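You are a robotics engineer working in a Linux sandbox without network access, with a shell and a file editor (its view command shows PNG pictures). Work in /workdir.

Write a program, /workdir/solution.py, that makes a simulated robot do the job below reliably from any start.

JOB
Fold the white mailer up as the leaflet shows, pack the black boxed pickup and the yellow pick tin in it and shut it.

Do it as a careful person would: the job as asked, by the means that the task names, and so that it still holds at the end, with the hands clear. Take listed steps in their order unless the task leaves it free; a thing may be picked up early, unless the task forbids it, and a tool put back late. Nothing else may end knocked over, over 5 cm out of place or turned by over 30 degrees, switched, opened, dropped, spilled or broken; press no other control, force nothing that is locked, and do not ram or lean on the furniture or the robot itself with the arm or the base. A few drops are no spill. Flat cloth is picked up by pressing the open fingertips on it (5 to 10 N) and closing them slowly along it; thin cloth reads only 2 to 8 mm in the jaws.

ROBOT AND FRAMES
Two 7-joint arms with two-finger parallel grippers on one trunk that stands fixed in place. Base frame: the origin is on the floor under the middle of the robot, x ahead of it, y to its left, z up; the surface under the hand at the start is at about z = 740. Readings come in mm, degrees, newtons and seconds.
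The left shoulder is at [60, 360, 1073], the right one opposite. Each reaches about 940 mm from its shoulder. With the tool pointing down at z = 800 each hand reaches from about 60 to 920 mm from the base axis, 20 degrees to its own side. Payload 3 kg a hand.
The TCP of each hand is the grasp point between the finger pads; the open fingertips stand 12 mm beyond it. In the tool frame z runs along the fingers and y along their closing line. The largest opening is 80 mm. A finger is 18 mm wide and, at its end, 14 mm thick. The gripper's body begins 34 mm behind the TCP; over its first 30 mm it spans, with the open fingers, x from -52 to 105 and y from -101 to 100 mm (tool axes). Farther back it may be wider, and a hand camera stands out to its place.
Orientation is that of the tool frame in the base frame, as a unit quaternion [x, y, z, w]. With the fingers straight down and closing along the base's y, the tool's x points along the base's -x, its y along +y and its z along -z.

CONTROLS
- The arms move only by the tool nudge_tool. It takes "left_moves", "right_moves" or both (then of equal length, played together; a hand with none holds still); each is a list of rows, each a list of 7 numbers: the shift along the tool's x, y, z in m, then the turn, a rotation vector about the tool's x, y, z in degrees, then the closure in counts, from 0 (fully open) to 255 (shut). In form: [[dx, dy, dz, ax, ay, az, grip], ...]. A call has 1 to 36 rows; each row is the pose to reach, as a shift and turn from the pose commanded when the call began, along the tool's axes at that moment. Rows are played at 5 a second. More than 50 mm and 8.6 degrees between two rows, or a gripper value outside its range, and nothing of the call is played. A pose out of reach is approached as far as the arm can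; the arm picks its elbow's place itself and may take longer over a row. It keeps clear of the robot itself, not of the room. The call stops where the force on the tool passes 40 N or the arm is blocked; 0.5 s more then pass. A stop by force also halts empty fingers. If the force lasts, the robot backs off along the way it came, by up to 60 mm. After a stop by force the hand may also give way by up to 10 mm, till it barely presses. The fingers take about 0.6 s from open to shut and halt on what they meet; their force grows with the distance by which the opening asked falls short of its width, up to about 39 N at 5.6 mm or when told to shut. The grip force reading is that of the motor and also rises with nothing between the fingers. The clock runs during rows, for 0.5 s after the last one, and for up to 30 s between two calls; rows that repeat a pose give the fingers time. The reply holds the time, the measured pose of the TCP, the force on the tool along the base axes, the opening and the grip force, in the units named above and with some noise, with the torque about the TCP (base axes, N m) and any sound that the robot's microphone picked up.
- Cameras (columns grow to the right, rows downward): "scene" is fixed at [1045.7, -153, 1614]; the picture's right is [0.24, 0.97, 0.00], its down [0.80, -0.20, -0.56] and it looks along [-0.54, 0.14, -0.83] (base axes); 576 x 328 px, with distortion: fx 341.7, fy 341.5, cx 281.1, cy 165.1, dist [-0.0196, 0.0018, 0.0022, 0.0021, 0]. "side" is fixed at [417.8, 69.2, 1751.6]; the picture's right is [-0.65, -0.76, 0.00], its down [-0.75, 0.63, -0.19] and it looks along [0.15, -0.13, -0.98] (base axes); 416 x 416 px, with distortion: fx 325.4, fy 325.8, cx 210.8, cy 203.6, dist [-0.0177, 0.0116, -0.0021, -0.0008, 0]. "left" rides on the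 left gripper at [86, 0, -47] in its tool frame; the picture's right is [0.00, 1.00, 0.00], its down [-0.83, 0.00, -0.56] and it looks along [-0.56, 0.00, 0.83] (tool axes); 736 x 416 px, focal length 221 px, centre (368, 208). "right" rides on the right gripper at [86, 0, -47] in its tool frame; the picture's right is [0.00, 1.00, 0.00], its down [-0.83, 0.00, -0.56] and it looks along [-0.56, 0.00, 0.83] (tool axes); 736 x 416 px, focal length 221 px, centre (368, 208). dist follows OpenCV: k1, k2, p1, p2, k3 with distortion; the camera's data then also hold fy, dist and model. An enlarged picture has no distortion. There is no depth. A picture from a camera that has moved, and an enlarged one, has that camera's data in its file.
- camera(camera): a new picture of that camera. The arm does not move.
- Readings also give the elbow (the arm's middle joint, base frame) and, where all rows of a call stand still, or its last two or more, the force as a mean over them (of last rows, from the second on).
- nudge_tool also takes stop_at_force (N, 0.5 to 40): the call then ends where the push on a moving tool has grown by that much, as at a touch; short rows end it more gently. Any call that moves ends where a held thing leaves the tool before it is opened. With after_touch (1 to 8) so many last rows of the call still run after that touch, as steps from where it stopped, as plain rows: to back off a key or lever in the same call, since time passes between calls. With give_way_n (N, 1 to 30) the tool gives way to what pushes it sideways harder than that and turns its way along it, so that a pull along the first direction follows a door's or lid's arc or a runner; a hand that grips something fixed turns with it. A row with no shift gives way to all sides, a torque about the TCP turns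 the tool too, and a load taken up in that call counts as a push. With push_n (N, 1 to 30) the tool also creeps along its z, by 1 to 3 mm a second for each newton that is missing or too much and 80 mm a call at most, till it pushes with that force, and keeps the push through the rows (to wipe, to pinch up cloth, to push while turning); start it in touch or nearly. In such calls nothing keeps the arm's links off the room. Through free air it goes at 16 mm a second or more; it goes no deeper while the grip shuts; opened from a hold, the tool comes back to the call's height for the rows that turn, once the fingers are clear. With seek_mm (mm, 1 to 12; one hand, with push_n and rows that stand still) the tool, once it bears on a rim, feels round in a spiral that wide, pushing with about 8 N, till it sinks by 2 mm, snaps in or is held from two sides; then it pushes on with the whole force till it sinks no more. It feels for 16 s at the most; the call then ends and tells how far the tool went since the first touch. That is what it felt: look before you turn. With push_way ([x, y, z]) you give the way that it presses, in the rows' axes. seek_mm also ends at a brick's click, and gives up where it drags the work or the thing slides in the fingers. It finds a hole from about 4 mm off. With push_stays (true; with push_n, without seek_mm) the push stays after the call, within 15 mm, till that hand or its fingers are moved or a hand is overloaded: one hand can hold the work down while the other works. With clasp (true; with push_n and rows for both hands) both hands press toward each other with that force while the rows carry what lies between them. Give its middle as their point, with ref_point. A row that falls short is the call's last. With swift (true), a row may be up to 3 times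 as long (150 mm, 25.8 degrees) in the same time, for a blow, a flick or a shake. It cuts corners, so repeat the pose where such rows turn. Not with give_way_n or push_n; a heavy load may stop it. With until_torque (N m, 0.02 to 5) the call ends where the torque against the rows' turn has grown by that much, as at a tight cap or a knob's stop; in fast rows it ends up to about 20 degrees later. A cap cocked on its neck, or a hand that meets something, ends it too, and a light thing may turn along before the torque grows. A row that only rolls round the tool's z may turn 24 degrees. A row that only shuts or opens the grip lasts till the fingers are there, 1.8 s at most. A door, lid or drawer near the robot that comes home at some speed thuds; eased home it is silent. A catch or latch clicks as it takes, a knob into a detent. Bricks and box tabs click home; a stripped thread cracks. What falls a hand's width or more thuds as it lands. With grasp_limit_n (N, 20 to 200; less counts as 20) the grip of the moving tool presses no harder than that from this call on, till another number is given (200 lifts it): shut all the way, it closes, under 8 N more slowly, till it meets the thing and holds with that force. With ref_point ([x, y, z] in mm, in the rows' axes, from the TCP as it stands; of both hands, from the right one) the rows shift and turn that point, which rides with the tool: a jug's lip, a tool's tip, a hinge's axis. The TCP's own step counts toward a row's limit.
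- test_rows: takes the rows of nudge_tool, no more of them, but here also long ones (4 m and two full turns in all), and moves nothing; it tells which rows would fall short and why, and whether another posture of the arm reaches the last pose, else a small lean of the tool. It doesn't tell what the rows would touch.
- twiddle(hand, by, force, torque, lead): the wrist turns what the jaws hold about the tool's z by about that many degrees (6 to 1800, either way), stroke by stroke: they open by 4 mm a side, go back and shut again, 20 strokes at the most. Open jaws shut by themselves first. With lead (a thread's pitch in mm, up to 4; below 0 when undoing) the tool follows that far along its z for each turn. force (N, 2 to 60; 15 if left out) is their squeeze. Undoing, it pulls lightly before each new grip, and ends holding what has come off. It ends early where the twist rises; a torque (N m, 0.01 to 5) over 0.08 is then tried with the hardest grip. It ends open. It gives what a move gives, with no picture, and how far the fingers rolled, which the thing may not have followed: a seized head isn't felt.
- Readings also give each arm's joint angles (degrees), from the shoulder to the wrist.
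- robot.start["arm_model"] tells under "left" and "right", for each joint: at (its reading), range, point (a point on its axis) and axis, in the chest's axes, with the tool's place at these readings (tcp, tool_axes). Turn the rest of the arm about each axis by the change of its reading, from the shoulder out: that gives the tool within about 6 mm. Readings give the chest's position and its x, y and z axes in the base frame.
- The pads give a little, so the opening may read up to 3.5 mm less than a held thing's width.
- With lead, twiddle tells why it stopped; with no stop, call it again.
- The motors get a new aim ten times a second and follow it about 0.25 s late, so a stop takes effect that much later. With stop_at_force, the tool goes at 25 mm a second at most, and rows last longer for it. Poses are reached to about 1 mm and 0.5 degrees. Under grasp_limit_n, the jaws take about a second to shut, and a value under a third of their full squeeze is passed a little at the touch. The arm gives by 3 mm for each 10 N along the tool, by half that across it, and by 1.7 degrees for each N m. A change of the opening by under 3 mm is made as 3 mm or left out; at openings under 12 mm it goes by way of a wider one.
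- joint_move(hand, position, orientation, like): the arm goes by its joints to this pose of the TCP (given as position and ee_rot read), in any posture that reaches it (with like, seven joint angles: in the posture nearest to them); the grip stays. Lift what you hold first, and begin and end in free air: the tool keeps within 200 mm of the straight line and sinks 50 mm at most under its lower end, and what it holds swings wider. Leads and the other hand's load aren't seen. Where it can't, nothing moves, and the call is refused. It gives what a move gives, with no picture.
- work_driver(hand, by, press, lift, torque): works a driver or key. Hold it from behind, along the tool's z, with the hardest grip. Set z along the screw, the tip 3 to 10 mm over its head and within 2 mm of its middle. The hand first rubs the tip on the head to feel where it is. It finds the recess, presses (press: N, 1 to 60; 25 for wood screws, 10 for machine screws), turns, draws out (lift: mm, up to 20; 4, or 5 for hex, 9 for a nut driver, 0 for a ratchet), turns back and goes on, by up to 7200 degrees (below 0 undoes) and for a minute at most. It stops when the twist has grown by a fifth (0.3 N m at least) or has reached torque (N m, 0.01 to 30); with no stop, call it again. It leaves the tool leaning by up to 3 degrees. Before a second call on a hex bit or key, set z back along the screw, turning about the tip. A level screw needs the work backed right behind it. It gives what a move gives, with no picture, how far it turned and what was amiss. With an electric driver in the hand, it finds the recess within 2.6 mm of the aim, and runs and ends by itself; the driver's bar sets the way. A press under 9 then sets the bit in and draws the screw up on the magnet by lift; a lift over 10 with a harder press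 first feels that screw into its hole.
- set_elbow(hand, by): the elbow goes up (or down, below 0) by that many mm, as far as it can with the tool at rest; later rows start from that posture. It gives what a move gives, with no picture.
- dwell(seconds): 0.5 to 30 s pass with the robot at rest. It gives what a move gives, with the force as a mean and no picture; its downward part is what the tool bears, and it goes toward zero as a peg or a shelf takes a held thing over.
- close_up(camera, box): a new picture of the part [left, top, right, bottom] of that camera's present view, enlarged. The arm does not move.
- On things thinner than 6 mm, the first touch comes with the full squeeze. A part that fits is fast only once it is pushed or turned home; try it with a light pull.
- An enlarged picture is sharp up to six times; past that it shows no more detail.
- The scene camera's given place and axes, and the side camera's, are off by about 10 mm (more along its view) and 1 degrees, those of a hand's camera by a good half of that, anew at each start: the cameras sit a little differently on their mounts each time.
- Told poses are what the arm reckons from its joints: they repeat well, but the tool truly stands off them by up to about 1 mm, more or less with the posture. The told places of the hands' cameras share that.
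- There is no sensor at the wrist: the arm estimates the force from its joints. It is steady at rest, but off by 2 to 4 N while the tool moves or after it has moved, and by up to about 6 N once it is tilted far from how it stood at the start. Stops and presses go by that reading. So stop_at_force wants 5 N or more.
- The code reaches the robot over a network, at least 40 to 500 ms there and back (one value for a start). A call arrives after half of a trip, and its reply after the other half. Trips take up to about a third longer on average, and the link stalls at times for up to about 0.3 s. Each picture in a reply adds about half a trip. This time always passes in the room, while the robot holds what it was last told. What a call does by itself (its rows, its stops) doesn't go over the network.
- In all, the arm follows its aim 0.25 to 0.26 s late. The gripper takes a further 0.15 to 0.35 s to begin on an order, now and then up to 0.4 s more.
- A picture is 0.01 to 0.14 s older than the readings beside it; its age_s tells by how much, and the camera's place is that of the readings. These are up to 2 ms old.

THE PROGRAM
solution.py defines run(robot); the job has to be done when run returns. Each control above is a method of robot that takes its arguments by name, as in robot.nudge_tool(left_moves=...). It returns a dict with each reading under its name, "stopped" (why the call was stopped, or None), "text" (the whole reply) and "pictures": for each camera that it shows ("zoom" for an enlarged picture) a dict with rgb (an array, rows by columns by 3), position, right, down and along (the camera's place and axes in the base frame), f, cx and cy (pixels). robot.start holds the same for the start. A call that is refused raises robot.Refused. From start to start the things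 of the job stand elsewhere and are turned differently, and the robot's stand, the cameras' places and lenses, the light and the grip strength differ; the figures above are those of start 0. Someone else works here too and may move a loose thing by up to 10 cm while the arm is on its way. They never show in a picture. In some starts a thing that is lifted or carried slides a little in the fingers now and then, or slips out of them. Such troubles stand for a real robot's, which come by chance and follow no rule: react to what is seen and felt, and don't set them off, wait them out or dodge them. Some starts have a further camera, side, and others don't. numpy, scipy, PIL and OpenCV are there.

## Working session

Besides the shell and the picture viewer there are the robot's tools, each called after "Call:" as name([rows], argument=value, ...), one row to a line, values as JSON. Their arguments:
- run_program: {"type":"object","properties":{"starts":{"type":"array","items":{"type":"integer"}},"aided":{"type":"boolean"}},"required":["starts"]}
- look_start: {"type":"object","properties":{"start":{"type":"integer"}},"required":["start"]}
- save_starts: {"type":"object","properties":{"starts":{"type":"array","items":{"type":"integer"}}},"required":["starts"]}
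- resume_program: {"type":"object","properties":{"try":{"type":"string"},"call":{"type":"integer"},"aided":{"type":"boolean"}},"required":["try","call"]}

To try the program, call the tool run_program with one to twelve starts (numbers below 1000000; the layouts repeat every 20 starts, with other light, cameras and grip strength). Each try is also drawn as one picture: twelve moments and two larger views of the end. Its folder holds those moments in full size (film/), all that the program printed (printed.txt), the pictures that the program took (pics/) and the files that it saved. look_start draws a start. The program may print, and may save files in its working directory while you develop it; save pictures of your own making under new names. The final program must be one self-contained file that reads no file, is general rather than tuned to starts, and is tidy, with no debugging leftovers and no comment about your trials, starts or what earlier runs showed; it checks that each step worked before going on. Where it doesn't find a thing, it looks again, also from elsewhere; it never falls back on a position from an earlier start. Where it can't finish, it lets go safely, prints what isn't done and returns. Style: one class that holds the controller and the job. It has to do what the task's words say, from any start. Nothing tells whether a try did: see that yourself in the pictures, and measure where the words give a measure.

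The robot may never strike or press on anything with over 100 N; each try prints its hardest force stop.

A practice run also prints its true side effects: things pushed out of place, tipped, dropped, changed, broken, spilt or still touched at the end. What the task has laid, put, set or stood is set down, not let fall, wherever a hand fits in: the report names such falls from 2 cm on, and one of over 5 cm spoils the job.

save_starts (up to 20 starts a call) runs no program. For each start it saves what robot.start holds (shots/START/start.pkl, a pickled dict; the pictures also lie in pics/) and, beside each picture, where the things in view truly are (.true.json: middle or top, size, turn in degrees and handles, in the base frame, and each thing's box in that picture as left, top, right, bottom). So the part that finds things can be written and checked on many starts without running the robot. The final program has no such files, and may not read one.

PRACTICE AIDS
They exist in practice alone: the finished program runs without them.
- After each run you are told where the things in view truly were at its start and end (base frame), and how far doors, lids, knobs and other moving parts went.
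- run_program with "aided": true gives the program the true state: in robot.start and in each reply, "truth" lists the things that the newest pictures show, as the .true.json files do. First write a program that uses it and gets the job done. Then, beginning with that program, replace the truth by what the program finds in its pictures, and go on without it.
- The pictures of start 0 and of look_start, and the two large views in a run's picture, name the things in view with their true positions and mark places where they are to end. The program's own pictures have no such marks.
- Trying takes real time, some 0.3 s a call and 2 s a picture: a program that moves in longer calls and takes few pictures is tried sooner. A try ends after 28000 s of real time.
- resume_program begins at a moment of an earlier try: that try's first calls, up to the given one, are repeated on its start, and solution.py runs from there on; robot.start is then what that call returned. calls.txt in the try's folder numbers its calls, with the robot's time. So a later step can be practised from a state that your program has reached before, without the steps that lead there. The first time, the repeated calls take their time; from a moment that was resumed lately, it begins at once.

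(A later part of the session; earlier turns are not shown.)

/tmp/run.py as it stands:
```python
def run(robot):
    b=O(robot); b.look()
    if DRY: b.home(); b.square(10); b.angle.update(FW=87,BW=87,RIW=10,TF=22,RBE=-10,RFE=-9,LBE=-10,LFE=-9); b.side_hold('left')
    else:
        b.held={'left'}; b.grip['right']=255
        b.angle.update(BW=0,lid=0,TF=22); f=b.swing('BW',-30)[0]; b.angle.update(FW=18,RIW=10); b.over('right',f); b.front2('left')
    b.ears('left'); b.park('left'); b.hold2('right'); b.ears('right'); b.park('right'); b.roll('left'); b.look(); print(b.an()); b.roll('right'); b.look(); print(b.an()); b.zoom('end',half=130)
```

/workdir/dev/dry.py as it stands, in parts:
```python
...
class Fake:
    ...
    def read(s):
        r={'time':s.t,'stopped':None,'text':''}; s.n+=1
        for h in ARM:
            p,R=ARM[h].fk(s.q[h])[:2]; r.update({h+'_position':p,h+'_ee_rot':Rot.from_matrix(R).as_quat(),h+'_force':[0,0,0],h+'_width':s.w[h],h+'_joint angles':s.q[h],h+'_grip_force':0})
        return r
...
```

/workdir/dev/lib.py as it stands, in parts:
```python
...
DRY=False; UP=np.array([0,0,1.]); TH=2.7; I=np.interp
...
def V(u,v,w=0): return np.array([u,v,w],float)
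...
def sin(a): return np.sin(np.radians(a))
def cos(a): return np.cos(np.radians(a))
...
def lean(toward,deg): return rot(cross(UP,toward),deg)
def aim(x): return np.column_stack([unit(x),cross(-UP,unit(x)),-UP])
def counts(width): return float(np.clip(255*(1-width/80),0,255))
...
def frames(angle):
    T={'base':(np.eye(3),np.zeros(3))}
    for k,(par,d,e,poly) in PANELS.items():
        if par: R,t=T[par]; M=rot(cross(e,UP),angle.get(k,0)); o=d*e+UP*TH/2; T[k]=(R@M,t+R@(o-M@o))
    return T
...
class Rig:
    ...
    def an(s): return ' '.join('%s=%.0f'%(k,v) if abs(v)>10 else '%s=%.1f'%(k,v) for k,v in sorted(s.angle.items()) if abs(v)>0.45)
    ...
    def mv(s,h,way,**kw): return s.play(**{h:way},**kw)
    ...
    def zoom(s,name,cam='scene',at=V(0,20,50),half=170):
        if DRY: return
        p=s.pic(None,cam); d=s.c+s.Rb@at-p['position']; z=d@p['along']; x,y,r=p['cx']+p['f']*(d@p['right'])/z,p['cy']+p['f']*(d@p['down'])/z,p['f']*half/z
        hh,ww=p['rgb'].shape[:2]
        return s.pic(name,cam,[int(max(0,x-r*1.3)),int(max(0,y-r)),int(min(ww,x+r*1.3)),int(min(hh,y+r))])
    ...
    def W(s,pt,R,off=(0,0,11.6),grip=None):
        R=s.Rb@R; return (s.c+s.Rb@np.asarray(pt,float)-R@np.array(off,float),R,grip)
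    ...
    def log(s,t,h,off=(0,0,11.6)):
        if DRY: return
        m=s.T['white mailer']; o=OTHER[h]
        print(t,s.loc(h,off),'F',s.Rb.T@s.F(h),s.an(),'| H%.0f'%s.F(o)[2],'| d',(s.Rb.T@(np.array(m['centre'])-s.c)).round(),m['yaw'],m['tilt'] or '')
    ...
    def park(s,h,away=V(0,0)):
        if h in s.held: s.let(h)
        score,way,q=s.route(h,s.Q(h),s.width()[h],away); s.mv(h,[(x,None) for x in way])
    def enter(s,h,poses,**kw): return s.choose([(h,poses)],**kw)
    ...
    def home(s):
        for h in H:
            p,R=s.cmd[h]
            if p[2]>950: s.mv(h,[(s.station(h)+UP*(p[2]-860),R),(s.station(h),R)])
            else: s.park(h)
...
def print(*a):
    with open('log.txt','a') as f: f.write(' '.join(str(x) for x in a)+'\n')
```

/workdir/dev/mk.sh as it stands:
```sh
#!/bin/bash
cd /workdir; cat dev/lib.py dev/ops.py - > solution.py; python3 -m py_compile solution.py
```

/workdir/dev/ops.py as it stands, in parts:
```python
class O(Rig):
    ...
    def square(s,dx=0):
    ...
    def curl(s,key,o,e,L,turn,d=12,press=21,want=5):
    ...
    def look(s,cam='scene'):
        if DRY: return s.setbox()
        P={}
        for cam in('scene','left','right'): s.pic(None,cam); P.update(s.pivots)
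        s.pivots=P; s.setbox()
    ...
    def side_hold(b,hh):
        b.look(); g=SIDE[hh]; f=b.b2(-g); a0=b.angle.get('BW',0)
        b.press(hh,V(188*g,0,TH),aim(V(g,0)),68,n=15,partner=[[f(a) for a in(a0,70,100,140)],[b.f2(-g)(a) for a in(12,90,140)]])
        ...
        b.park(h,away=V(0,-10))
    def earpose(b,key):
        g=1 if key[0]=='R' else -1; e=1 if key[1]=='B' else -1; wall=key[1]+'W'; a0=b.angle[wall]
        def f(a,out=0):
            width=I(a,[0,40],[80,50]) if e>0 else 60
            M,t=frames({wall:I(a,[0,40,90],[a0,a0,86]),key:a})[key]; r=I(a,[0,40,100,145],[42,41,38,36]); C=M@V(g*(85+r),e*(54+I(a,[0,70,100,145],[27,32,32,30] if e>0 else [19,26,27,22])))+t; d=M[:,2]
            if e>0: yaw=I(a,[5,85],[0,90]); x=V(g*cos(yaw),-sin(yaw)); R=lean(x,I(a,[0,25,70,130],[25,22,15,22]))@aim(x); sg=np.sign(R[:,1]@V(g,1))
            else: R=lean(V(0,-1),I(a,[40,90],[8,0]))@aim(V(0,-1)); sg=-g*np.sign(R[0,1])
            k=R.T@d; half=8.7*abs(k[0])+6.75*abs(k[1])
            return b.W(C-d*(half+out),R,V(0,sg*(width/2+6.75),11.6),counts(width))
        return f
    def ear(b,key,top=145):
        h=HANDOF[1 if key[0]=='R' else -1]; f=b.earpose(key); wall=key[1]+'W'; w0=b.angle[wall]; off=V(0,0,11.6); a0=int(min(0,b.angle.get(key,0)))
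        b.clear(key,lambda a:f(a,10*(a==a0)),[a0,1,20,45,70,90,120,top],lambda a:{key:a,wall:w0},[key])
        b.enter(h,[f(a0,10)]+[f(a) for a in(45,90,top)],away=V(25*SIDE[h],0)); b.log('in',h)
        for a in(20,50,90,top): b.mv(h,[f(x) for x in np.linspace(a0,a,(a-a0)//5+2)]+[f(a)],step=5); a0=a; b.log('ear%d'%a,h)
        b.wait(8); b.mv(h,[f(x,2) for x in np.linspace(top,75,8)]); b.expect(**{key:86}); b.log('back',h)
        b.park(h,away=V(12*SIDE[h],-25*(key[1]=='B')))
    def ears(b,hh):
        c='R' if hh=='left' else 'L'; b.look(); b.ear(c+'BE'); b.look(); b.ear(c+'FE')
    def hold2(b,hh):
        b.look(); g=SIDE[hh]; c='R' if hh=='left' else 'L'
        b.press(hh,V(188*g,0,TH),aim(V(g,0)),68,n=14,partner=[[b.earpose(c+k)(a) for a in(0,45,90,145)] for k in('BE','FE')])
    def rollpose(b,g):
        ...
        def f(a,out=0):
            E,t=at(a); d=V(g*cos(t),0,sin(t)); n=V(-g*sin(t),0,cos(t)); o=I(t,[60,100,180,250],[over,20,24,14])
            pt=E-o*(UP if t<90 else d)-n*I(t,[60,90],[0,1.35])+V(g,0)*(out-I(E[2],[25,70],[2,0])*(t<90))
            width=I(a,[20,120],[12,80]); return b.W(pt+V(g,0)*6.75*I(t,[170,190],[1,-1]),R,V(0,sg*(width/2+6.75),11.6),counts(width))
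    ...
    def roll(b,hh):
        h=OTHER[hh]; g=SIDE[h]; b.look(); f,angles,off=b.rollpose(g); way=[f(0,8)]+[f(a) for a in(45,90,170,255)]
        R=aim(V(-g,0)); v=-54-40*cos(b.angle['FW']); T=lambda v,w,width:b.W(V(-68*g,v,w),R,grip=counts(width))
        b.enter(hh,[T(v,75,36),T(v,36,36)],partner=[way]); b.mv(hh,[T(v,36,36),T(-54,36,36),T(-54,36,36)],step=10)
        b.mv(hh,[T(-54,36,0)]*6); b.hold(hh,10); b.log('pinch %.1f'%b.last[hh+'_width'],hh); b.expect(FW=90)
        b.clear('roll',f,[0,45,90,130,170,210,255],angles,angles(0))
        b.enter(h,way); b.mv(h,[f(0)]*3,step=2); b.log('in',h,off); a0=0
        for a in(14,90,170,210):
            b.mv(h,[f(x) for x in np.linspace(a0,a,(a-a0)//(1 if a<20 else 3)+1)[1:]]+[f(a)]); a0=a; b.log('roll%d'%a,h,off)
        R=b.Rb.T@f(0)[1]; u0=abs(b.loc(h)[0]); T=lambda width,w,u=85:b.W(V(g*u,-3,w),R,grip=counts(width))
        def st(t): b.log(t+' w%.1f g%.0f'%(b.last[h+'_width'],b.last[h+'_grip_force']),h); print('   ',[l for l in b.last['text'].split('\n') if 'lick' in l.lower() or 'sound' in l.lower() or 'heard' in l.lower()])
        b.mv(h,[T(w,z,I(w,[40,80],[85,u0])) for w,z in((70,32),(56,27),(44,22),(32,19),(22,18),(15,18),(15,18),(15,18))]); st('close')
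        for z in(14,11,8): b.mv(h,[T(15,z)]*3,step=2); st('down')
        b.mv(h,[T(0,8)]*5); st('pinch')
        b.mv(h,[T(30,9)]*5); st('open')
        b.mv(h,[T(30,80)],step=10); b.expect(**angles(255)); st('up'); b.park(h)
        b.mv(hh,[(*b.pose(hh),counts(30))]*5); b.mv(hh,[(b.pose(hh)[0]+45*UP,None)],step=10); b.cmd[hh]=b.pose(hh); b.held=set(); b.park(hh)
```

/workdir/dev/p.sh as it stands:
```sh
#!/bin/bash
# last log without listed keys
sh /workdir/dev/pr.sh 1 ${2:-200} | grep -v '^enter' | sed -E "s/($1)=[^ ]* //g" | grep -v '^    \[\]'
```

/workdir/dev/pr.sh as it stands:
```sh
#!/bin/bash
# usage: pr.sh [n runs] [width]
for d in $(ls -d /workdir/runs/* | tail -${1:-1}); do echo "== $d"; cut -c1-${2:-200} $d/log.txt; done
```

```bash
cd /workdir; sh dev/p.sh 'LIW|LWT|RLW|TF|LOW|lid' 190 | tail -n +3
```

```text
over142 [-30.1  -1.1  47.3] F [0.3 0.7 5.1] BW=141 FW=18 LBE=-7.9 RBE=-7.9 RIW=10.0 | H15 | d [0. 3. 1.] -98.0 
over146 [-30.3  -4.2  43.4] F [0.  2.1 6. ] BW=144 FW=18 LBE=-15 RBE=-15 RIW=10.0 | H15 | d [0. 2. 1.] -98.0 
arc75 [-30.4  95.9 189.7] F [-1.  -2.3  0.5] BW=86 FW=18 LBE=-9.6 RBE=-9.6 RIW=10.0 | H15 | d [0. 2. 2.] -98.0 
BW=86 FW=18 LBE=-9.6 RBE=-9.6 RIW=10 lid=1.5
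in [ -61.9 -107.2    6.2] F [-2.2 -3.  -0.7] BW=86 FW=18 LBE=-9.6 RBE=-9.6 RIW=10 | H15 | d [ 0. -0.  2.] -98.0 
arc48 [-61.9 -90.5  34.6] F [-0.2 -6.5 -0.5] BW=86 FW=45 LBE=-9.6 RBE=-9.6 RIW=10 | H15 | d [-0.  1.  6.] -97.0 
arc90 [-61.7 -54.3  50.2] F [-0.9 -3.3 -3.3] BW=86 FW=89 LBE=-9.6 RBE=-9.6 RIW=10 | H15 | d [-0.  2.  4.] -97.0 
arc142 [-62.2 -16.7  33.2] F [ 0.1 -4.4  6.1] BW=86 FW=138 LBE=-9.6 LFE=-3.3 RBE=-9.6 RFE=-3.1 RIW=10 | H15 | d [-0.  2.  1.] -97.0 
arc152 [-62.2 -13.1  29.3] F [ 2.7 -5.4 13. ] BW=86 FW=143 LBE=-9.6 LFE=-11 RBE=-9.6 RFE=-11 RIW=10 | H15 | d [-0.  2.  1.] -97.0 
arc72 [-61.9 -70.   48.7] F [-1.2 -0.6 -1. ] BW=86 FW=87 LBE=-9.6 LFE=-10 RBE=-9.6 RFE=-10 RIW=10 | H15 | d [-0.  2.  2.] -97.0 
in [123.5  34.3  26.5] F [-0.2 -0.2 -1.6] BW=86 FW=87 LBE=-9.6 LFE=-10 RBE=-9.6 RFE=-10 RIW=10 | H15 | d [-0.  0.  2.] -97.0 
ear20 [116.1  12.   29.8] F [ 0.2  0.8 -0.7] BW=90 FW=87 LBE=-9.6 LFE=-10 RBE=17 RFE=-10 RIW=10 | H15 | d [-0. -1.  2.] -98.0 
ear50 [92.5 10.4 34. ] F [ 0.7 -0.2  0. ] BW=91 FW=87 LBE=-9.6 LFE=-10 RBE=48 RFE=-10 RIW=10 | H15 | d [ 0. -2.  2.] -98.0 
ear90 [61.3 17.8 35.9] F [ 0.8 -0.7 -1.4] BW=86 FW=87 LBE=-9.6 LFE=-10 RBE=89 RFE=-10 RIW=10 | H15 | d [ 0. -2.  2.] -98.0 
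ear145 [30.4 26.1 33.6] F [ 0.4 -2.1 -1.1] BW=82 FW=87 LBE=-9.6 LFE=-10 RBE=142 RFE=-10 RIW=10 | H15 | d [ 0. -2.  2.] -98.0 
back [73.8 14.7 36. ] F [-1.3 -1.   0.1] BW=79 FW=87 LBE=-9.6 LFE=-10 RBE=84 RFE=-10 RIW=10 | H16 | d [ 0. -2.  2.] -98.0 
TIGHT hands 199 forearm 200 joints 2 ('right', array([159.5, -84.5,  30.5]))
in [159.  -82.9  19. ] F [-1.   0.1 -0.8] BW=79 FW=87 LBE=-9.6 LFE=-10 RBE=84 RFE=-10 RIW=10 | H16 | d [-0. -1.  2.] -98.0 
ear20 [164.9 -52.2  22.6] F [ 0.4 -3.6 -1. ] BW=79 FW=90 LBE=-9.6 LFE=-10 RBE=84 RFE=14 RIW=10 | H16 | d [-0.  0.  3.] -97.0 
ear50 [157.5 -32.3  27. ] F [ 1.1 -3.8 -0.2] BW=79 FW=90 LBE=-9.6 LFE=-10 RBE=84 RFE=41 RIW=10 ROW=-5.8 | H15 | d [-0.  1.  7.] -97.0 3
ear90 [135.2 -17.5  32.2] F [19.4 -3.7  5.4] BW=79 FW=101 LBE=-6.8 LFE=-10 RBE=84 RFE=63 RIW=12 ROW=-21 RWT=2.1 | H15 | d [-10.  13.  10.] -94.0 6
ear145 [106.1 -26.   25.4] F [23.1 -5.1  3.9] BW=79 FW=92 LBE=-7.0 LFE=-10 LLW=1.5 RBE=84 RFE=92 RIW=11 ROW=-7.2 RWT=1.2 | H14 | d [-31.  14.   5.] -97
back [143.6 -21.4  30.4] F [0.3 0.4 0.2] BW=79 FW=92 LBE=-7.0 LFE=-10 LLW=1.4 RBE=84 RFE=54 RIW=11 ROW=-5.0 RWT=1.1 | H17 | d [-28.  15.   4.] -97.0 1
press [188.3   0.2   1.5] F [ 2.2 -3.6 11.8] BW=83 FW=87 LBE=-7.0 LFE=-10 LLW=1.3 RBE=84 RFE=53 RIW=6.1 ROW=-5.5 RWT=-2.1 | H-1 | d [0. 0. 4.] -97.0 1
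in [-125.2   33.5   25.3] F [ 1.  -1.1  0.5] BW=83 FW=87 LBE=-7.0 LFE=-10 LLW=1.3 RBE=84 RFE=53 RIW=6.1 ROW=-5.5 RWT=-2.1 | H11 | d [0. 0. 4.] -97.0 1
ear20 [-115.7   14.3   30.6] F [ 1.1  1.2 -1.3] BW=91 FW=87 LBE=13 LFE=-10 LLW=1.3 RBE=84 RFE=53 RIW=6.3 ROW=-5.6 RWT=-2.0 | H13 | d [ 0. -1.  5.] -97.
ear50 [-93.   11.8  34.6] F [ 2.9 -0.5 -0.1] BW=92 FW=87 LBE=46 LFE=-10 LLW=1.2 RBE=84 RFE=53 RIW=6.6 ROW=-5.5 RWT=-1.8 | H13 | d [-1. -1.  6.] -97.0 1
ear90 [-61.4  17.3  35.9] F [ 2.7 -1.6  0.4] BW=89 FW=87 LBE=93 LFE=-10 LLW=1.2 RBE=84 RFE=53 RIW=6.3 ROW=-5.4 RWT=-2.0 | H12 | d [-1. -1.  5.] -97.0 1
ear145 [-31.   25.8  33.5] F [ 3.  -0.6  0.7] BW=82 FW=87 LBE=145 LFE=-10 LLW=1.2 RBE=84 RFE=53 RIW=6.0 ROW=-5.4 RWT=-2.1 | H13 | d [-1. -1.  4.] -97.0
back [-74.3  15.2  36.8] F [ 1.7 -1.6  1.1] BW=78 FW=87 LBE=85 LFE=-10 LLW=1.2 RBE=84 RFE=53 RIW=6.0 ROW=-5.4 RWT=-2.1 | H16 | d [-1. -1.  4.] -97.0 2
in [-159.   -83.7   19.3] F [ 0.8 -0.3 -0.6] BW=78 FW=87 LBE=85 LFE=-10 LLW=1.2 RBE=84 RFE=53 RIW=6.1 ROW=-5.5 RWT=-2.1 | H12 | d [0. 0. 4.] -97.0 2
ear20 [-165.   -52.1   22.4] F [ 1.  -2.2 -1.7] BW=78 FW=87 LBE=85 LFE=-10 LLW=1.2 RBE=84 RFE=53 RIW=6.4 ROW=-5.5 RWT=-2.0 | H15 | d [-0.  2.  5.] -97.
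ear50 [-157.9  -32.7   27.2] F [-2.1 -3.4 -0.7] BW=78 FW=87 LBE=85 LFE=-10 LLW=1.2 RBE=84 RFE=53 RIW=8.0 ROW=-7.3 RWT=-0.6 | H15 | d [ 1.  4. 10.] -98
ear90 [-130.8  -16.5   31.3] F [-1.5  0.4  0.6] BW=78 FW=87 LBE=85 LFE=-10 LLW=1.2 RBE=84 RFE=53 RIW=2.8 ROW=4.4 RWT=-3.1 | H14 | d [ 4. 15.  8.] -101
ear145 [-99.3 -24.8  25.2] F [ 1.2 -1.4 -0.3] BW=78 FW=87 LBE=85 LFE=-10 LLW=1.2 RBE=84 RFE=53 RIW=3.6 RWT=-3.4 | H14 | d [ 3. 14.  2.] -101.0 
back [-143.4  -20.8   29.4] F [ 2.6 -1.2  0.7] BW=78 FW=87 LBE=85 LFE=-10 LLW=1.2 RBE=84 RFE=53 RIW=4.0 ROW=-0.9 RWT=-3.4 | H14 | d [ 3. 14.  2.] -100.0 
pinch 2.7 [-68.2 -54.   36.8] F [ 1.5 -0.8  9. ] BW=76 FW=90 LBE=85 LFE=98 LLW=1.2 RBE=84 RFE=53 RIW=7.4 RWT=-1.4 | H-1 | d [ 0. -0.  2.] -101.0 
POSTURE [-38.  31.  41. 150. -76.  21.  84.] [-46.  36.  49. 150. -80.  26.  86.]
in [183.2  -2.    1.5] F [ 7.8 -0.2  1.3] BW=76 FW=90 LBE=85 LFE=98 LLW=1.2 RBE=83 RFE=53 RIW=7.5 RWT=-1.1 | H10 | d [-1.  0.  2.] -100.0 
roll14 [170.4  -3.1  45.3] F [-0.6 -1.1 -0.4] BW=76 FW=90 LBE=85 LFE=98 LLW=1.2 RBE=83 RFE=53 RIW=9.2 RWT=-1.1 | H10 | d [-0.  1.  2.] -101.0 
roll90 [ 72.6  -3.  101.9] F [ 0.6 -0.8 -0.3] BW=76 FW=90 LBE=85 LFE=98 LLW=1.2 RBE=83 RFE=53 RIW=9.2 RWT=-1.1 | H8 | d [-0.  1.  2.] -101.0 
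roll170 [43.6 -3.1 62.1] F [-0.1 -2.1 -1.5] BW=76 FW=90 LBE=85 LFE=98 LLW=1.2 RBE=83 RFE=53 RIW=9.2 RWT=-1.1 | H11 | d [-0.  1.  2.] -101.0 
roll210 [46.9 -2.9 35.9] F [ 0.4 -1.2 -0.3] BW=76 FW=90 LBE=85 LFE=98 LLW=1.2 RBE=83 RFE=53 RIW=9.2 RWT=-1.1 | H10 | d [-0.  1.  2.] -101.0 
close w14.7 g0 [85.2 -3.  18.3] F [-0.8 -1.9  0. ] BW=76 FW=90 LBE=85 LFE=98 LLW=1.2 RBE=83 RFE=53 RIW=9.2 RWT=-1.1 | H8 | d [-0.  1.  2.] -101.0 
down w14.7 g0 [85.  -2.9 14.2] F [-0.3 -1.7  0. ] BW=76 FW=90 LBE=85 LFE=98 LLW=1.2 RBE=83 RFE=53 RIW=9.2 RWT=-1.1 | H12 | d [-0.  1.  2.] -101.0 
down w14.7 g0 [85.4 -3.1 11.3] F [-1.4 -2.   0.9] BW=76 FW=90 LBE=85 LFE=98 LLW=1.2 RBE=83 RFE=53 RIW=9.2 RWT=-1.1 | H12 | d [-0.  1.  2.] -101.0 
down w14.7 g0 [84.6 -2.9  7.9] F [-0.9 -1.4 -0.5] BW=76 FW=90 LBE=85 LFE=98 LLW=1.2 RBE=83 RFE=52 RIW=9.2 RWT=-1.1 | H8 | d [-0.  1.  2.] -101.0 
pinch w0.0 g27 [84.7 -2.9  7.9] F [-0.9 -1.4 -0.6] BW=76 FW=90 LBE=85 LFE=98 LLW=1.2 RBE=83 RFE=52 RIW=9.2 RWT=-1.1 | H11 | d [-0.  1.  2.] -101.0 
open w30.0 g0 [85.  -3.2  9.1] F [-0.5 -0.6 -0.5] BW=76 FW=90 LBE=85 LFE=98 LLW=1.2 RBE=83 RFE=52 RIW=9.2 RWT=-1.1 | H10 | d [-0.  1.  2.] -101.0 
up w30.0 g0 [85.5 -3.  79.9] F [-0.3 -1.3 -1.2] BW=76 FW=90 LBE=85 LFE=98 LLW=1.2 RBE=83 RFE=52 RIW=9.2 RWT=-1.1 | H8 | d [-0.  1.  2.] -101.0 
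BW=76 FW=88 LBE=85 LFE=98 LLW=1.1 RBE=83 RFE=52 RIW=9.2 RWT=-1.1 TF=22
pinch 2.7 [ 67.6 -53.8  36.1] F [ 2.3 -2.6 12.3] BW=76 FW=90 LBE=85 LFE=98 LLW=1.1 RBE=83 RFE=52 RIW=9.2 RWT=-1.1 | H-1 | d [ 0. -1.  1.] -101.0 
in [-182.7   -2.3    1.6] F [-3.5 -0.5  1.5] BW=76 FW=90 LBE=85 LFE=98 LLW=1.1 RBE=83 RFE=52 RIW=9.2 RWT=-1.1 | H10 | d [ 0. -1.  2.] -101.0 
roll14 [-169.1   -2.7   44.9] F [-1.  -1.4 -1.2] BW=76 FW=90 LBE=85 LFE=98 LLW=1.1 RBE=83 RFE=52 RIW=9.2 RWT=-1.1 | H9 | d [ 0. -1.  2.] -101.0 
roll90 [-71.1  -3.1 101.3] F [ 0.8 -1.2  0.7] BW=76 FW=90 LBE=85 LFE=98 LLW=1.1 RBE=83 RFE=52 RIW=9.2 RWT=-1.1 | H14 | d [ 0. -1.  1.] -101.0 
roll170 [-42.9  -3.   61.9] F [ 2.7 -3.3  1. ] BW=76 FW=90 LBE=89 LFE=98 LLW=1.1 RBE=83 RFE=52 RIW=9.2 RWT=-1.1 | H9 | d [ 0. -1.  1.] -101.0 
roll210 [-46.8  -3.1  36.4] F [ 2.3 -0.2  0.3] BW=76 FW=90 LBE=89 LFE=98 LLW=1.1 RBE=83 RFE=52 RIW=9.2 RWT=-1.1 | H13 | d [ 0. -1.  1.] -101.0 
close w17.1 g12 [-83.7  -3.1  20.8] F [ 5.9 -0.4  0.2] BW=77 FW=90 LBE=90 LFE=91 LLW=1.1 RBE=83 RFE=52 RIW=9.2 RWT=-1.1 | H6 | d [-3. -0.  2.] -100.0 
down w18.3 g20 [-83.2  -3.   20.7] F [ 3.3 -3.  15.8] BW=78 FW=90 LBE=90 LFE=91 LLW=1.1 RBE=83 RFE=52 RIW=9.2 RWT=-1.1 | H10 | d [-3. -0.  1.] -100.0 
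down w17.4 g17 [-83.8  -3.   20.4] F [ 0.9 -5.9 23.4] BW=79 FW=90 LBE=90 LFE=91 LLW=1.1 RBE=83 RFE=52 RIW=9.2 RWT=-1.1 | H7 | d [-3. -0.  1.] -100.0 
down w16.8 g13 [-84.2  -2.8  20.3] F [-0.2 -6.  32.3] BW=79 FW=90 LBE=90 LFE=91 LLW=1.1 RBE=83 RFE=52 RIW=9.2 RWT=-1.1 | H11 | d [-3. -0.  1.] -100.0 
pinch w9.9 g29 [-87.2  -2.8  19.8] F [-8.2 -6.1 32.6] BW=80 FW=90 LBE=90 LFE=90 LLW=1.1 RBE=83 RFE=52 RIW=9.2 RWT=-1.1 | H10 | d [-3. -0.  1.] -100.0 
open w29.7 g0 [-85.5  -1.9  19.1] F [-3.2 -3.9 27.1] BW=80 FW=90 LBE=91 LFE=94 LLW=1.1 RBE=83 RFE=52 RIW=9.2 RWT=-1.1 | H10 | d [-2. -0.  1.] -101.0 
up w29.7 g0 [-84.8  -3.2  80.8] F [ 0.7 -0.6 -1.2] BW=81 FW=90 LBE=85 LFE=91 LLW=1.1 RBE=83 RFE=52 RIW=9.2 RWT=-1.1 | H7 | d [-2. -0.  2.] -101.0 
BW=79 FW=83 LBE=85 LFE=91 LLW=1.1 RBE=83 RFE=52 RIW=9.2 RWT=-1.1 TF=22
```

```bash
cd /workdir
python3 - <<'EOF'
s=open('dev/ops.py').read()
a=s.index("    def earpose"); z=s.index("    def ear(")
s=s[:a]+"""    def earpose(b,key):
        g=1 if key[0]=='R' else -1; e=1 if key[1]=='B' else -1; wall=key[1]+'W'; a0=b.angle[wall]
        def f(a,out=0):
            width=I(a,[0,40],[80,50]) if e>0 else 50; M,t=frames({wall:I(a,[0,30],[a0,85]),key:a})[key]; d=M[:,2]
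            if e>0:
                yaw=I(a,[5,85],[0,90]); x=V(g*cos(yaw),-sin(yaw)); R=lean(x,I(a,[0,25,70,130],[25,22,15,22]))@aim(x); sg=np.sign(R[:,1]@V(g,1))
                r=I(a,[0,10,85,145],[43,43,34,38]); w=I(a,[0,25],[28,31]); k=R.T@d; off=V(0,sg*(width/2+6.75),11.6); out+=8.7*abs(k[0])+6.75*abs(k[1])
            else:
                R=lean(V(0,-1),I(a,[40,90],[6,0]))@aim(V(0,-1)); sg=-g*np.sign(R[0,1]); w=21
                r=I(a,[0,10,80,90,145],[43,43,35,35,44]); off=V(-8.7,sg*width/2,11.6)
                if a>90: r-=17.4; off[0]=8.7
                if a<0: out-=13.5*sin(a)
            return b.W(M@V(g*(85+r),e*(54+w))+t-d*out,R,off,counts(width))
        return f
"""+s[z:]
s=s.replace("I(E[2],[25,70],[2,0])*(t<90)","I(E[2],[45,80],[2.3,0])*(t<90)")
s=s.replace("""        b.enter(h,way); b.mv(h,[f(0)]*3,step=2); b.log('in',h,off); a0=0
""","""        N=lambda u,v,w=75:b.W(V(g*u,v,w),aim(V(0,-1)),grip=counts(12))
        b.enter(h,[N(162,125)]+way,away=V(g*60,0)); b.mv(h,[N(162,72),N(162,72),N(162,95)],step=6); b.log('nudge',h)
        b.mv(h,[N(245,95),N(245,-3),way[0]]); b.mv(h,[f(0)]*3,step=2); b.log('in',h,off); a0=0
""")
open('dev/ops.py','w').write(s)
EOF
sh dev/mk.sh <<'EOF'
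def run(robot):
    b=O(robot); b.angle={**dict(FW=87,BW=79,RIW=10,LIW=4,TF=22,RBE=84,RFE=-10,LBE=-10,LFE=-10),**b.angle}; A=dict(b.angle); b.look()
    if DRY: b.home(); b.angle={}; b.square(10); b.angle=A; b.side_hold('left')
    else: b.held={'left'}
    b.ear('RFE'); b.park('left'); b.hold2('right'); b.ears('right'); b.park('right'); b.roll('left'); b.look(); print(b.an()); b.zoom('end',half=130)
EOF
Q=clear N=99 python3 dev/dry.py 6; grep -n -E 'dwell|joint' runs/077_start6/calls.txt | tail -22 | head -9| cut -d: -f2 | tr '\n' ';'
```

```text
6 t=96 calls=33 
   clear RFE 0:8FW 1:7FW 20:6FW 45:7FW 70:9FW 90:12RFE 120:10RFE 145:10FW 
   clear LBE 0:-5LOW 1:-5LOW 20:12LFE 45:10FW 70:14LFE 90:10FW 120:10FW 145:5FW 
   FAIL too low -17.4 3
142 298.9 s dwell;152 309.9 s joint_move;156 320.0 s joint_move;162 345.2 s dwell;171 362.9 s joint_move;175 370.8 s joint_move;188 416.7 s dwell;195 433.2 s joint_move;202 461.2 s dwell;
```

```bash
cd /workdir; sh dev/mk.sh <<'EOF'
def run(robot):
    b=O(robot); A=dict(FW=87,BW=79,RIW=10,LIW=4,TF=22,RBE=84,RFE=-10,LBE=-10,LFE=-10)
    if DRY: b.look(); b.home(); b.square(10); b.angle=A; b.side_hold('left')
    else: b.angle={**A,**b.angle}; b.look(); b.held={'left'}
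    b.ear('RFE'); b.park('left'); b.hold2('right'); b.ears('right'); b.park('right'); b.roll('left'); b.look(); print(b.an()); b.zoom('end',half=130)
EOF
Q=clear N=99 python3 dev/dry.py 6; sed -n 203,225p runs/077_start6/calls.txt | tr '\n' ';'
```

```text
6 t=214 calls=77 
   clear RFE -10:13RFE 1:7FW 20:6FW 45:7FW 70:9FW 90:12RFE 120:10RFE 145:10FW 
   clear LBE -10:8LLW 1:12LLW 20:13LLW 45:10FW 70:14LFE 90:10FW 120:10FW 145:5FW 
   clear LFE -10:13LFE 1:7FW 20:6FW 45:7FW 70:9FW 90:12LFE 120:10LFE 145:10FW 
   clear roll 0:33RBE 45:32RIW 90:26RIW 130:29RLW 170:24RLW 210:16RIW 255:2RIW 
   BW=79 FW=90 LBE=86 LFE=86 LIW=4.0 RBE=84 RFE=86 RIW=90 ROW=90 RWT=90 TF=22 5
203 464.4 s nudge_tool;204 468.6 s nudge_tool;205 468.8 s camera;206 469.0 s camera;207 469.2 s camera;208 472.7 s joint_move;209 476.8 s nudge_tool;210 479.3 s nudge_tool;211 482.3 s nudge_tool;212 485.1 s nudge_tool;213 488.6 s nudge_tool;214 497.2 s dwell;215 499.7 s nudge_tool;216 502.6 s nudge_tool;217 502.7 s camera;218 503.0 s camera;219 503.2 s camera;220 509.9 s joint_move;221 514.1 s nudge_tool;222 516.8 s nudge_tool;223 519.2 s nudge_tool;224 522.1 s nudge_tool;225 525.5 s nudge_tool;
```

```bash
cd /workdir; python3 -c "t=open('solution.py').read(); open('/tmp/run.py','w').write(t[t.index('def run(robot)'):])"; sed -i 's/N(162,/N(178,/g' dev/ops.py; sh dev/mk.sh </tmp/run.py
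```

```text
(no output)
```

Call:
resume_program(try="077_start6", call=216, aided=true)

```text
start 6: the program ran to its end; ended at 702 s after 80 calls; force stops 0; side effects: none; picture: runs/078_start6/film.png
truly, at the start (base frame, mm): white mailer middle [446.0, -60.0, 741.0], turned -70.0 degrees; black boxed pickup middle [505.0, 352.0, 749.0], turned -18.0 degrees; white mailer inside top [450.0, -59.0, 743.0], turned -70.0 degrees; yellow pick tin middle [467.0, -352.0, 748.0], turned -100.0 degrees; white mailer right inner wall middle [510.0, -232.0, 741.0], turned to 0.0 degrees (shut 90.0, open 0.0); white mailer right wall top middle [498.0, -202.0, 741.0], turned to 0.0 degrees (shut 90.0, open 0.0); white mailer left lid wing middle [568.0, 89.0, 741.0], turned to 0.0 degrees (shut 90.0, open 0.0); white mailer right outer wall middle [487.0, -171.0, 741.0], turned to -0.0 degrees (shut 90.0, open 0.0); white mailer right back ear middle [561.0, -134.0, 741.0], turned to 0.0 degrees (shut 90.0, open 0.0); white mailer left back ear middle [486.0, 70.0, 741.0], turned to 0.0 degrees (shut 90.0, open 0.0); white mailer right front ear middle [407.0, -191.0, 741.0], turned to -0.0 degrees (shut 90.0, open 0.0); white mailer lid middle [602.0, -3.0, 741.0], turned to -0.0 degrees (shut 90.0, open 0.0); white mailer tuck flap middle [675.0, 24.0, 741.0], turned to -0.0 degrees (shut 90.0, open 0.0); white mailer right lid wing middle [636.0, -96.0, 741.0], turned to 0.0 degrees (shut 90.0, open 0.0); white mailer back wall middle [525.0, -31.0, 741.0], turned to -0.0 degrees (shut 90.0, open 0.0); white mailer left outer wall middle [406.0, 50.0, 741.0], turned to -0.0 degrees (shut 90.0, open 0.0)
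truly, at the end (base frame, mm): white mailer middle [478.0, -13.0, 742.0], turned -102.0 degrees; black boxed pickup middle [505.0, 352.0, 749.0], turned -18.0 degrees; yellow pick tin middle [467.0, -352.0, 748.0], turned -100.0 degrees; white mailer left inner wall middle [516.0, 165.0, 746.0], turned to 6.5 degrees (shut 90.0, open 0.0); white mailer right lid wing middle [517.0, -122.0, 854.0], turned to 0.4 degrees (shut 90.0, open 0.0); white mailer left wall top middle [509.0, 134.0, 742.0], turned to 1.2 degrees (shut 90.0, open 0.0); white mailer left lid wing middle [558.0, 71.0, 853.0], turned to 0.9 degrees (shut 90.0, open 0.0); white mailer right inner wall middle [440.0, -192.0, 745.0], turned to 9.0 degrees (shut 90.0, open 0.0); white mailer left outer wall middle [503.0, 102.0, 742.0], turned to 0.7 degrees (shut 90.0, open 0.0); white mailer left back ear middle [528.0, 65.0, 771.0], turned to 85.0 degrees (shut 90.0, open 0.0); white mailer right back ear middle [492.0, -106.0, 772.0], turned to 82.8 degrees (shut 90.0, open 0.0); white mailer right wall top middle [447.0, -161.0, 742.0], turned to -1.1 degrees (shut 90.0, open 0.0); white mailer left front ear middle [453.0, 102.0, 770.0], turned to 15.5 degrees (shut 90.0, open 0.0); white mailer right outer wall middle [454.0, -129.0, 742.0], turned to -0.6 degrees (shut 90.0, open 0.0); white mailer lid middle [538.0, -26.0, 853.0], turned to 0.3 degrees (shut 90.0, open 0.0); white mailer right front ear middle [411.0, -108.0, 771.0], turned to 23.8 degrees (shut 90.0, open 0.0)
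truly, parts that move: white mailer right inner wall turns from 90 (shut) to 0 (open) degrees: 0 at the start, 0 to 10.5 on the way, 9 at the end; white mailer right wall top turns from 90 (shut) to 0 (open) degrees: 0 at the start, -3.2 to 3 on the way, -1.1 at the end; white mailer left lid wing turns from 90 (shut) to 0 (open) degrees: 0 at the start, 0 to 1.2 on the way, 0.9 at the end; white mailer right outer wall turns from 90 (shut) to 0 (open) degrees: -0 at the start, -16.4 to 0.3 on the way, -0.6 at the end; white mailer right back ear turns from 90 (shut) to 0 (open) degrees: 0 at the start, -21.7 to 141.3 on the way, 82.8 at the end; white mailer left back ear turns from 90 (shut) to 0 (open) degrees: 0 at the start, -21.7 to 144.9 on the way, 85 at the end; white mailer right front ear turns from 90 (shut) to 0 (open) degrees: -0 at the start, -23.5 to 46.9 on the way, 23.8 at the end; white mailer lid turns from 90 (shut) to 0 (open) degrees: -0 at the start, -0 to 13.7 on the way, 0.3 at the end
```

```bash
cd /workdir; sh dev/p.sh 'LIW|LWT|RLW|LLW|TF|lid' 180
```

```text
== /workdir/runs/078_start6
POSTURE [  6.  16.  16. 158. -85.   8. 113.] [ -65.   73.   72.  160. -108.   69.  105.]
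in [150.2 -85.3  20.1] F [-1.4 -1.6 -0.2] BW=79 FW=87 LBE=-9.6 LFE=-10 RBE=83 RFE=-10 RIW=10 | H16 | d [-0. -1.  2.] -98.0 
ear20 [150.5 -52.   22.7] F [ 1.1 -3.5 -2.4] BW=79 FW=94 LBE=-9.6 LFE=-10 RBE=83 RFE=19 RIW=10 | H16 | d [-0.  0.  3.] -98.0 
ear50 [139.5 -36.9  25.5] F [12.4 -5.5  2.2] BW=79 FW=103 LBE=-9.6 LFE=-10 LOW=3.1 RBE=83 RFE=41 RIW=10 ROW=-10 RWT=2.4 | H15 | d [-4.  3.  6.] -97.0
ear90 [117.4 -29.1  27.9] F [24.4 -4.4  9.1] BW=79 FW=106 LBE=-9.6 LFE=-10 LOW=4.8 RBE=83 RFE=47 RIW=10 ROW=-16 RWT=3.0 | H15 | d [-18.  13.   8.] -9
ear145 [ 96.8 -30.9  25.2] F [26.7 -5.1  8. ] BW=79 FW=104 LBE=-9.6 LFE=-10 LOW=3.6 RBE=83 RFE=46 RIW=10 ROW=-13 RWT=1.3 | H16 | d [-35.  19.
back [122.  -31.4  25. ] F [-0.3 -1.1  0.4] BW=79 FW=88 LBE=-9.6 LFE=-10 RBE=83 RFE=24 RIW=10 ROW=-1.7 RWT=1.2 | H15 | d [-32.  21.   2.] -95
press [188.   -0.1   1.3] F [ 1.4 -2.6 13.8] BW=76 FW=87 LBE=-9.6 LFE=-10 LOW=0.5 RBE=83 RFE=24 RIW=5.0 ROW=-2.9 RWT=-2.9 | H-0 | d [-0. -0. 
in [-124.3   37.6   22.8] F [-0.7 -1.1  0.1] BW=76 FW=87 LBE=-9.6 LFE=-10 LOW=0.5 RBE=83 RFE=24 RIW=5.0 ROW=-2.9 RWT=-2.9 | H16 | d [0. 0. 3.
ear20 [-115.7   14.6   32.1] F [ 2.8 -0.8 -0.1] BW=89 FW=87 LBE=14 LFE=-10 LOW=0.8 RBE=83 RFE=24 RIW=5.2 ROW=-3.1 RWT=-2.8 | H13 | d [0. 0. 3
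ear50 [-91.8  12.3  34.1] F [ 2.2  1.2 -0.6] BW=91 FW=87 LBE=46 LFE=-10 LOW=0.8 RBE=83 RFE=24 RIW=5.1 ROW=-2.7 RWT=-2.8 | H14 | d [ 0. -1.  4
ear90 [-61.2  22.6  35.4] F [ 1.4  0.6 -1.2] BW=86 FW=87 LBE=92 LFE=-10 LOW=0.9 RBE=83 RFE=24 RIW=4.9 ROW=-2.7 RWT=-2.9 | H14 | d [ 0. -1.  3.] -95.0
ear145 [-28.4  25.8  34.8] F [ 2.9 -2.2  0.3] BW=81 FW=87 LBE=145 LFE=-10 LOW=0.9 RBE=83 RFE=24 RIW=4.8 ROW=-2.5 RWT=-3.0 | H13 | d [ 0. -1.  3.] -95
back [-73.   19.5  35.4] F [ 3.4 -2.5  0.3] BW=78 FW=87 LBE=85 LFE=-10 LOW=0.9 RBE=83 RFE=24 RIW=4.8 ROW=-2.5 RWT=-3.0 | H14 | d [0. 0. 3.] -95.0 1
in [-149.9  -85.2   20.3] F [ 1.8 -2.5 -1.1] BW=78 FW=87 LBE=85 LFE=-10 LOW=0.9 RBE=83 RFE=24 RIW=4.9 ROW=-2.6 RWT=-3.0 | H14 | d [0. 0. 3.] -95.0 1
ear20 [-150.   -51.3   22.8] F [ 1.2 -2.7  0.1] BW=78 FW=94 LBE=85 LFE=-10 LOW=0.9 RBE=83 RFE=24 RIW=5.1 ROW=-2.6 RWT=-2.9 | H14 | d [-0.  1.  4.] -9
ear50 [-138.2  -36.    24.6] F [-5.2 -4.5  1.5] BW=78 FW=101 LBE=85 LFE=-10 LOW=-5.6 RBE=83 RFE=24 RIW=5.2 ROW=-2.7 RWT=-1.9 | H14 | d [3. 9. 6.] -97.
ear90 [-111.4  -29.9   25.7] F [-0.6 -2.9 -0.1] BW=78 FW=98 LBE=85 LFE=-10 RBE=83 RFE=24 RIW=4.2 ROW=-1.5 RWT=-3.1 | H16 | d [ 9. 22.  3.] -101.0 
ear145 [-88.4 -30.6  24.6] F [ 0.4 -1.8 -1.1] BW=78 FW=95 LBE=85 LFE=-10 RBE=83 RFE=24 RIW=4.2 ROW=-1.4 RWT=-3.2 | H15 | d [ 9. 25.  2.] -102.0 
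back [-122.5  -30.9   24.6] F [ 1.7 -0.3 -1.1] BW=78 FW=88 LBE=85 LFE=-10 LOW=0.7 RBE=83 RFE=24 RIW=4.8 ROW=-2.4 RWT=-3.1 | H13 | d [ 9. 27.  3.] -102
pinch 2.7 [-67.5 -53.8  36. ] F [-0.7 -1.3  9.1] BW=78 FW=90 LBE=85 LFE=16 LOW=0.7 RBE=83 RFE=24 RIW=7.4 ROW=-1.0 RWT=-1.3 | H-1 | d [-0.  1.  2.] -10
nudge [178.2  94.6  75.4] F [-0.9 -2.8  0.4] BW=87 FW=90 LBE=85 LFE=16 LOW=0.7 RBE=83 RFE=24 RIW=7.4 ROW=-0.5 RWT=-1.2 | H10 | d [-0.  1.  2.] -102.0 
in [183.1  -2.3   2. ] F [7.8 0.3 0.9] BW=87 FW=90 LBE=85 LFE=16 LOW=0.7 RBE=83 RFE=24 RIW=7.3 RWT=-1.1 | H10 | d [-1.  1.  2.] -102.0 
roll14 [169.4  -3.1  45.7] F [ 0.3 -2.7 -0.5] BW=86 FW=90 LBE=85 LFE=16 LOW=0.7 RBE=83 RFE=24 RIW=9.0 RWT=-1.1 | H10 | d [-1.  1.  2.] -102.0 
roll90 [ 72.1  -3.6 102.2] F [ 0.5 -1.8 -1.2] BW=86 FW=90 LBE=85 LFE=16 LOW=0.7 RBE=83 RFE=24 RIW=9.0 RWT=-1.1 | H10 | d [-1.  1.  2.] -102.0 
roll170 [43.7 -2.8 61.9] F [-0.9 -1.1 -0.5] BW=86 FW=90 LBE=85 LFE=16 LOW=0.7 RBE=83 RFE=24 RIW=9.0 RWT=-1.1 | H9 | d [-1.  1.  2.] -102.0 
roll210 [46.6 -2.8 36.2] F [-0.8 -1.2 -0.9] BW=86 FW=90 LBE=85 LFE=16 LOW=0.7 RBE=83 RFE=24 RIW=9.0 RWT=-1.1 | H9 | d [-1.  1.  2.] -102.0 
close w15.3 g0 [84.6 -3.4 18.4] F [ 0.4 -0.8  0.5] BW=86 FW=90 LBE=85 LFE=16 LOW=0.7 RBE=83 RFE=24 RIW=9.0 RWT=-1.1 | H10 | d [-1.  1.  2.] -102.0 
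down w15.3 g0 [85.2 -2.7 14.3] F [-1.4 -0.2  0. ] BW=86 FW=90 LBE=85 LFE=16 LOW=0.7 RBE=83 RFE=24 RIW=9.0 RWT=-1.1 | H9 | d [-1.  1.  2.] -102.0 
down w15.3 g0 [85.2 -2.9 10.6] F [-0.8 -0.9  0.4] BW=86 FW=90 LBE=85 LFE=16 LOW=0.7 RBE=83 RFE=24 RIW=9.0 RWT=-1.1 | H9 | d [-1.  1.  2.] -102.0 
down w15.3 g0 [85.3 -3.   8.5] F [-0.8 -1.6  0.6] BW=86 FW=90 LBE=85 LFE=16 LOW=0.7 RBE=83 RFE=24 RIW=9.0 RWT=-1.1 | H9 | d [-1.  1.  2.] -102.0 
pinch w0.0 g25 [84.7 -2.7  8.4] F [ 0.1 -2.3  0.2] BW=86 FW=90 LBE=85 LFE=16 LOW=0.7 RBE=83 RFE=24 RIW=9.0 RWT=-1.1 | H10 | d [-1.  1.  2.] -102.0 
open w30.0 g0 [84.7 -2.8  8.4] F [ 0.1 -2.3  0.2] BW=86 FW=90 LBE=85 LFE=16 LOW=0.7 RBE=83 RFE=24 RIW=9.0 RWT=-1.1 | H10 | d [-1.  1.  2.] -102.0 
up w30.0 g0 [85.4 -3.5 80.3] F [-0.5 -0.4 -0.3] BW=86 FW=90 LBE=85 LFE=16 LOW=0.7 RBE=83 RFE=24 RIW=9.0 RWT=-1.1 | H9 | d [-1.  1.  2.] -102.0 
BW=86 FW=88 LBE=85 LFE=16 LOW=0.7 RBE=83 RFE=24 RIW=9.0 ROW=-0.6 RWT=-1.1 TF=22
```

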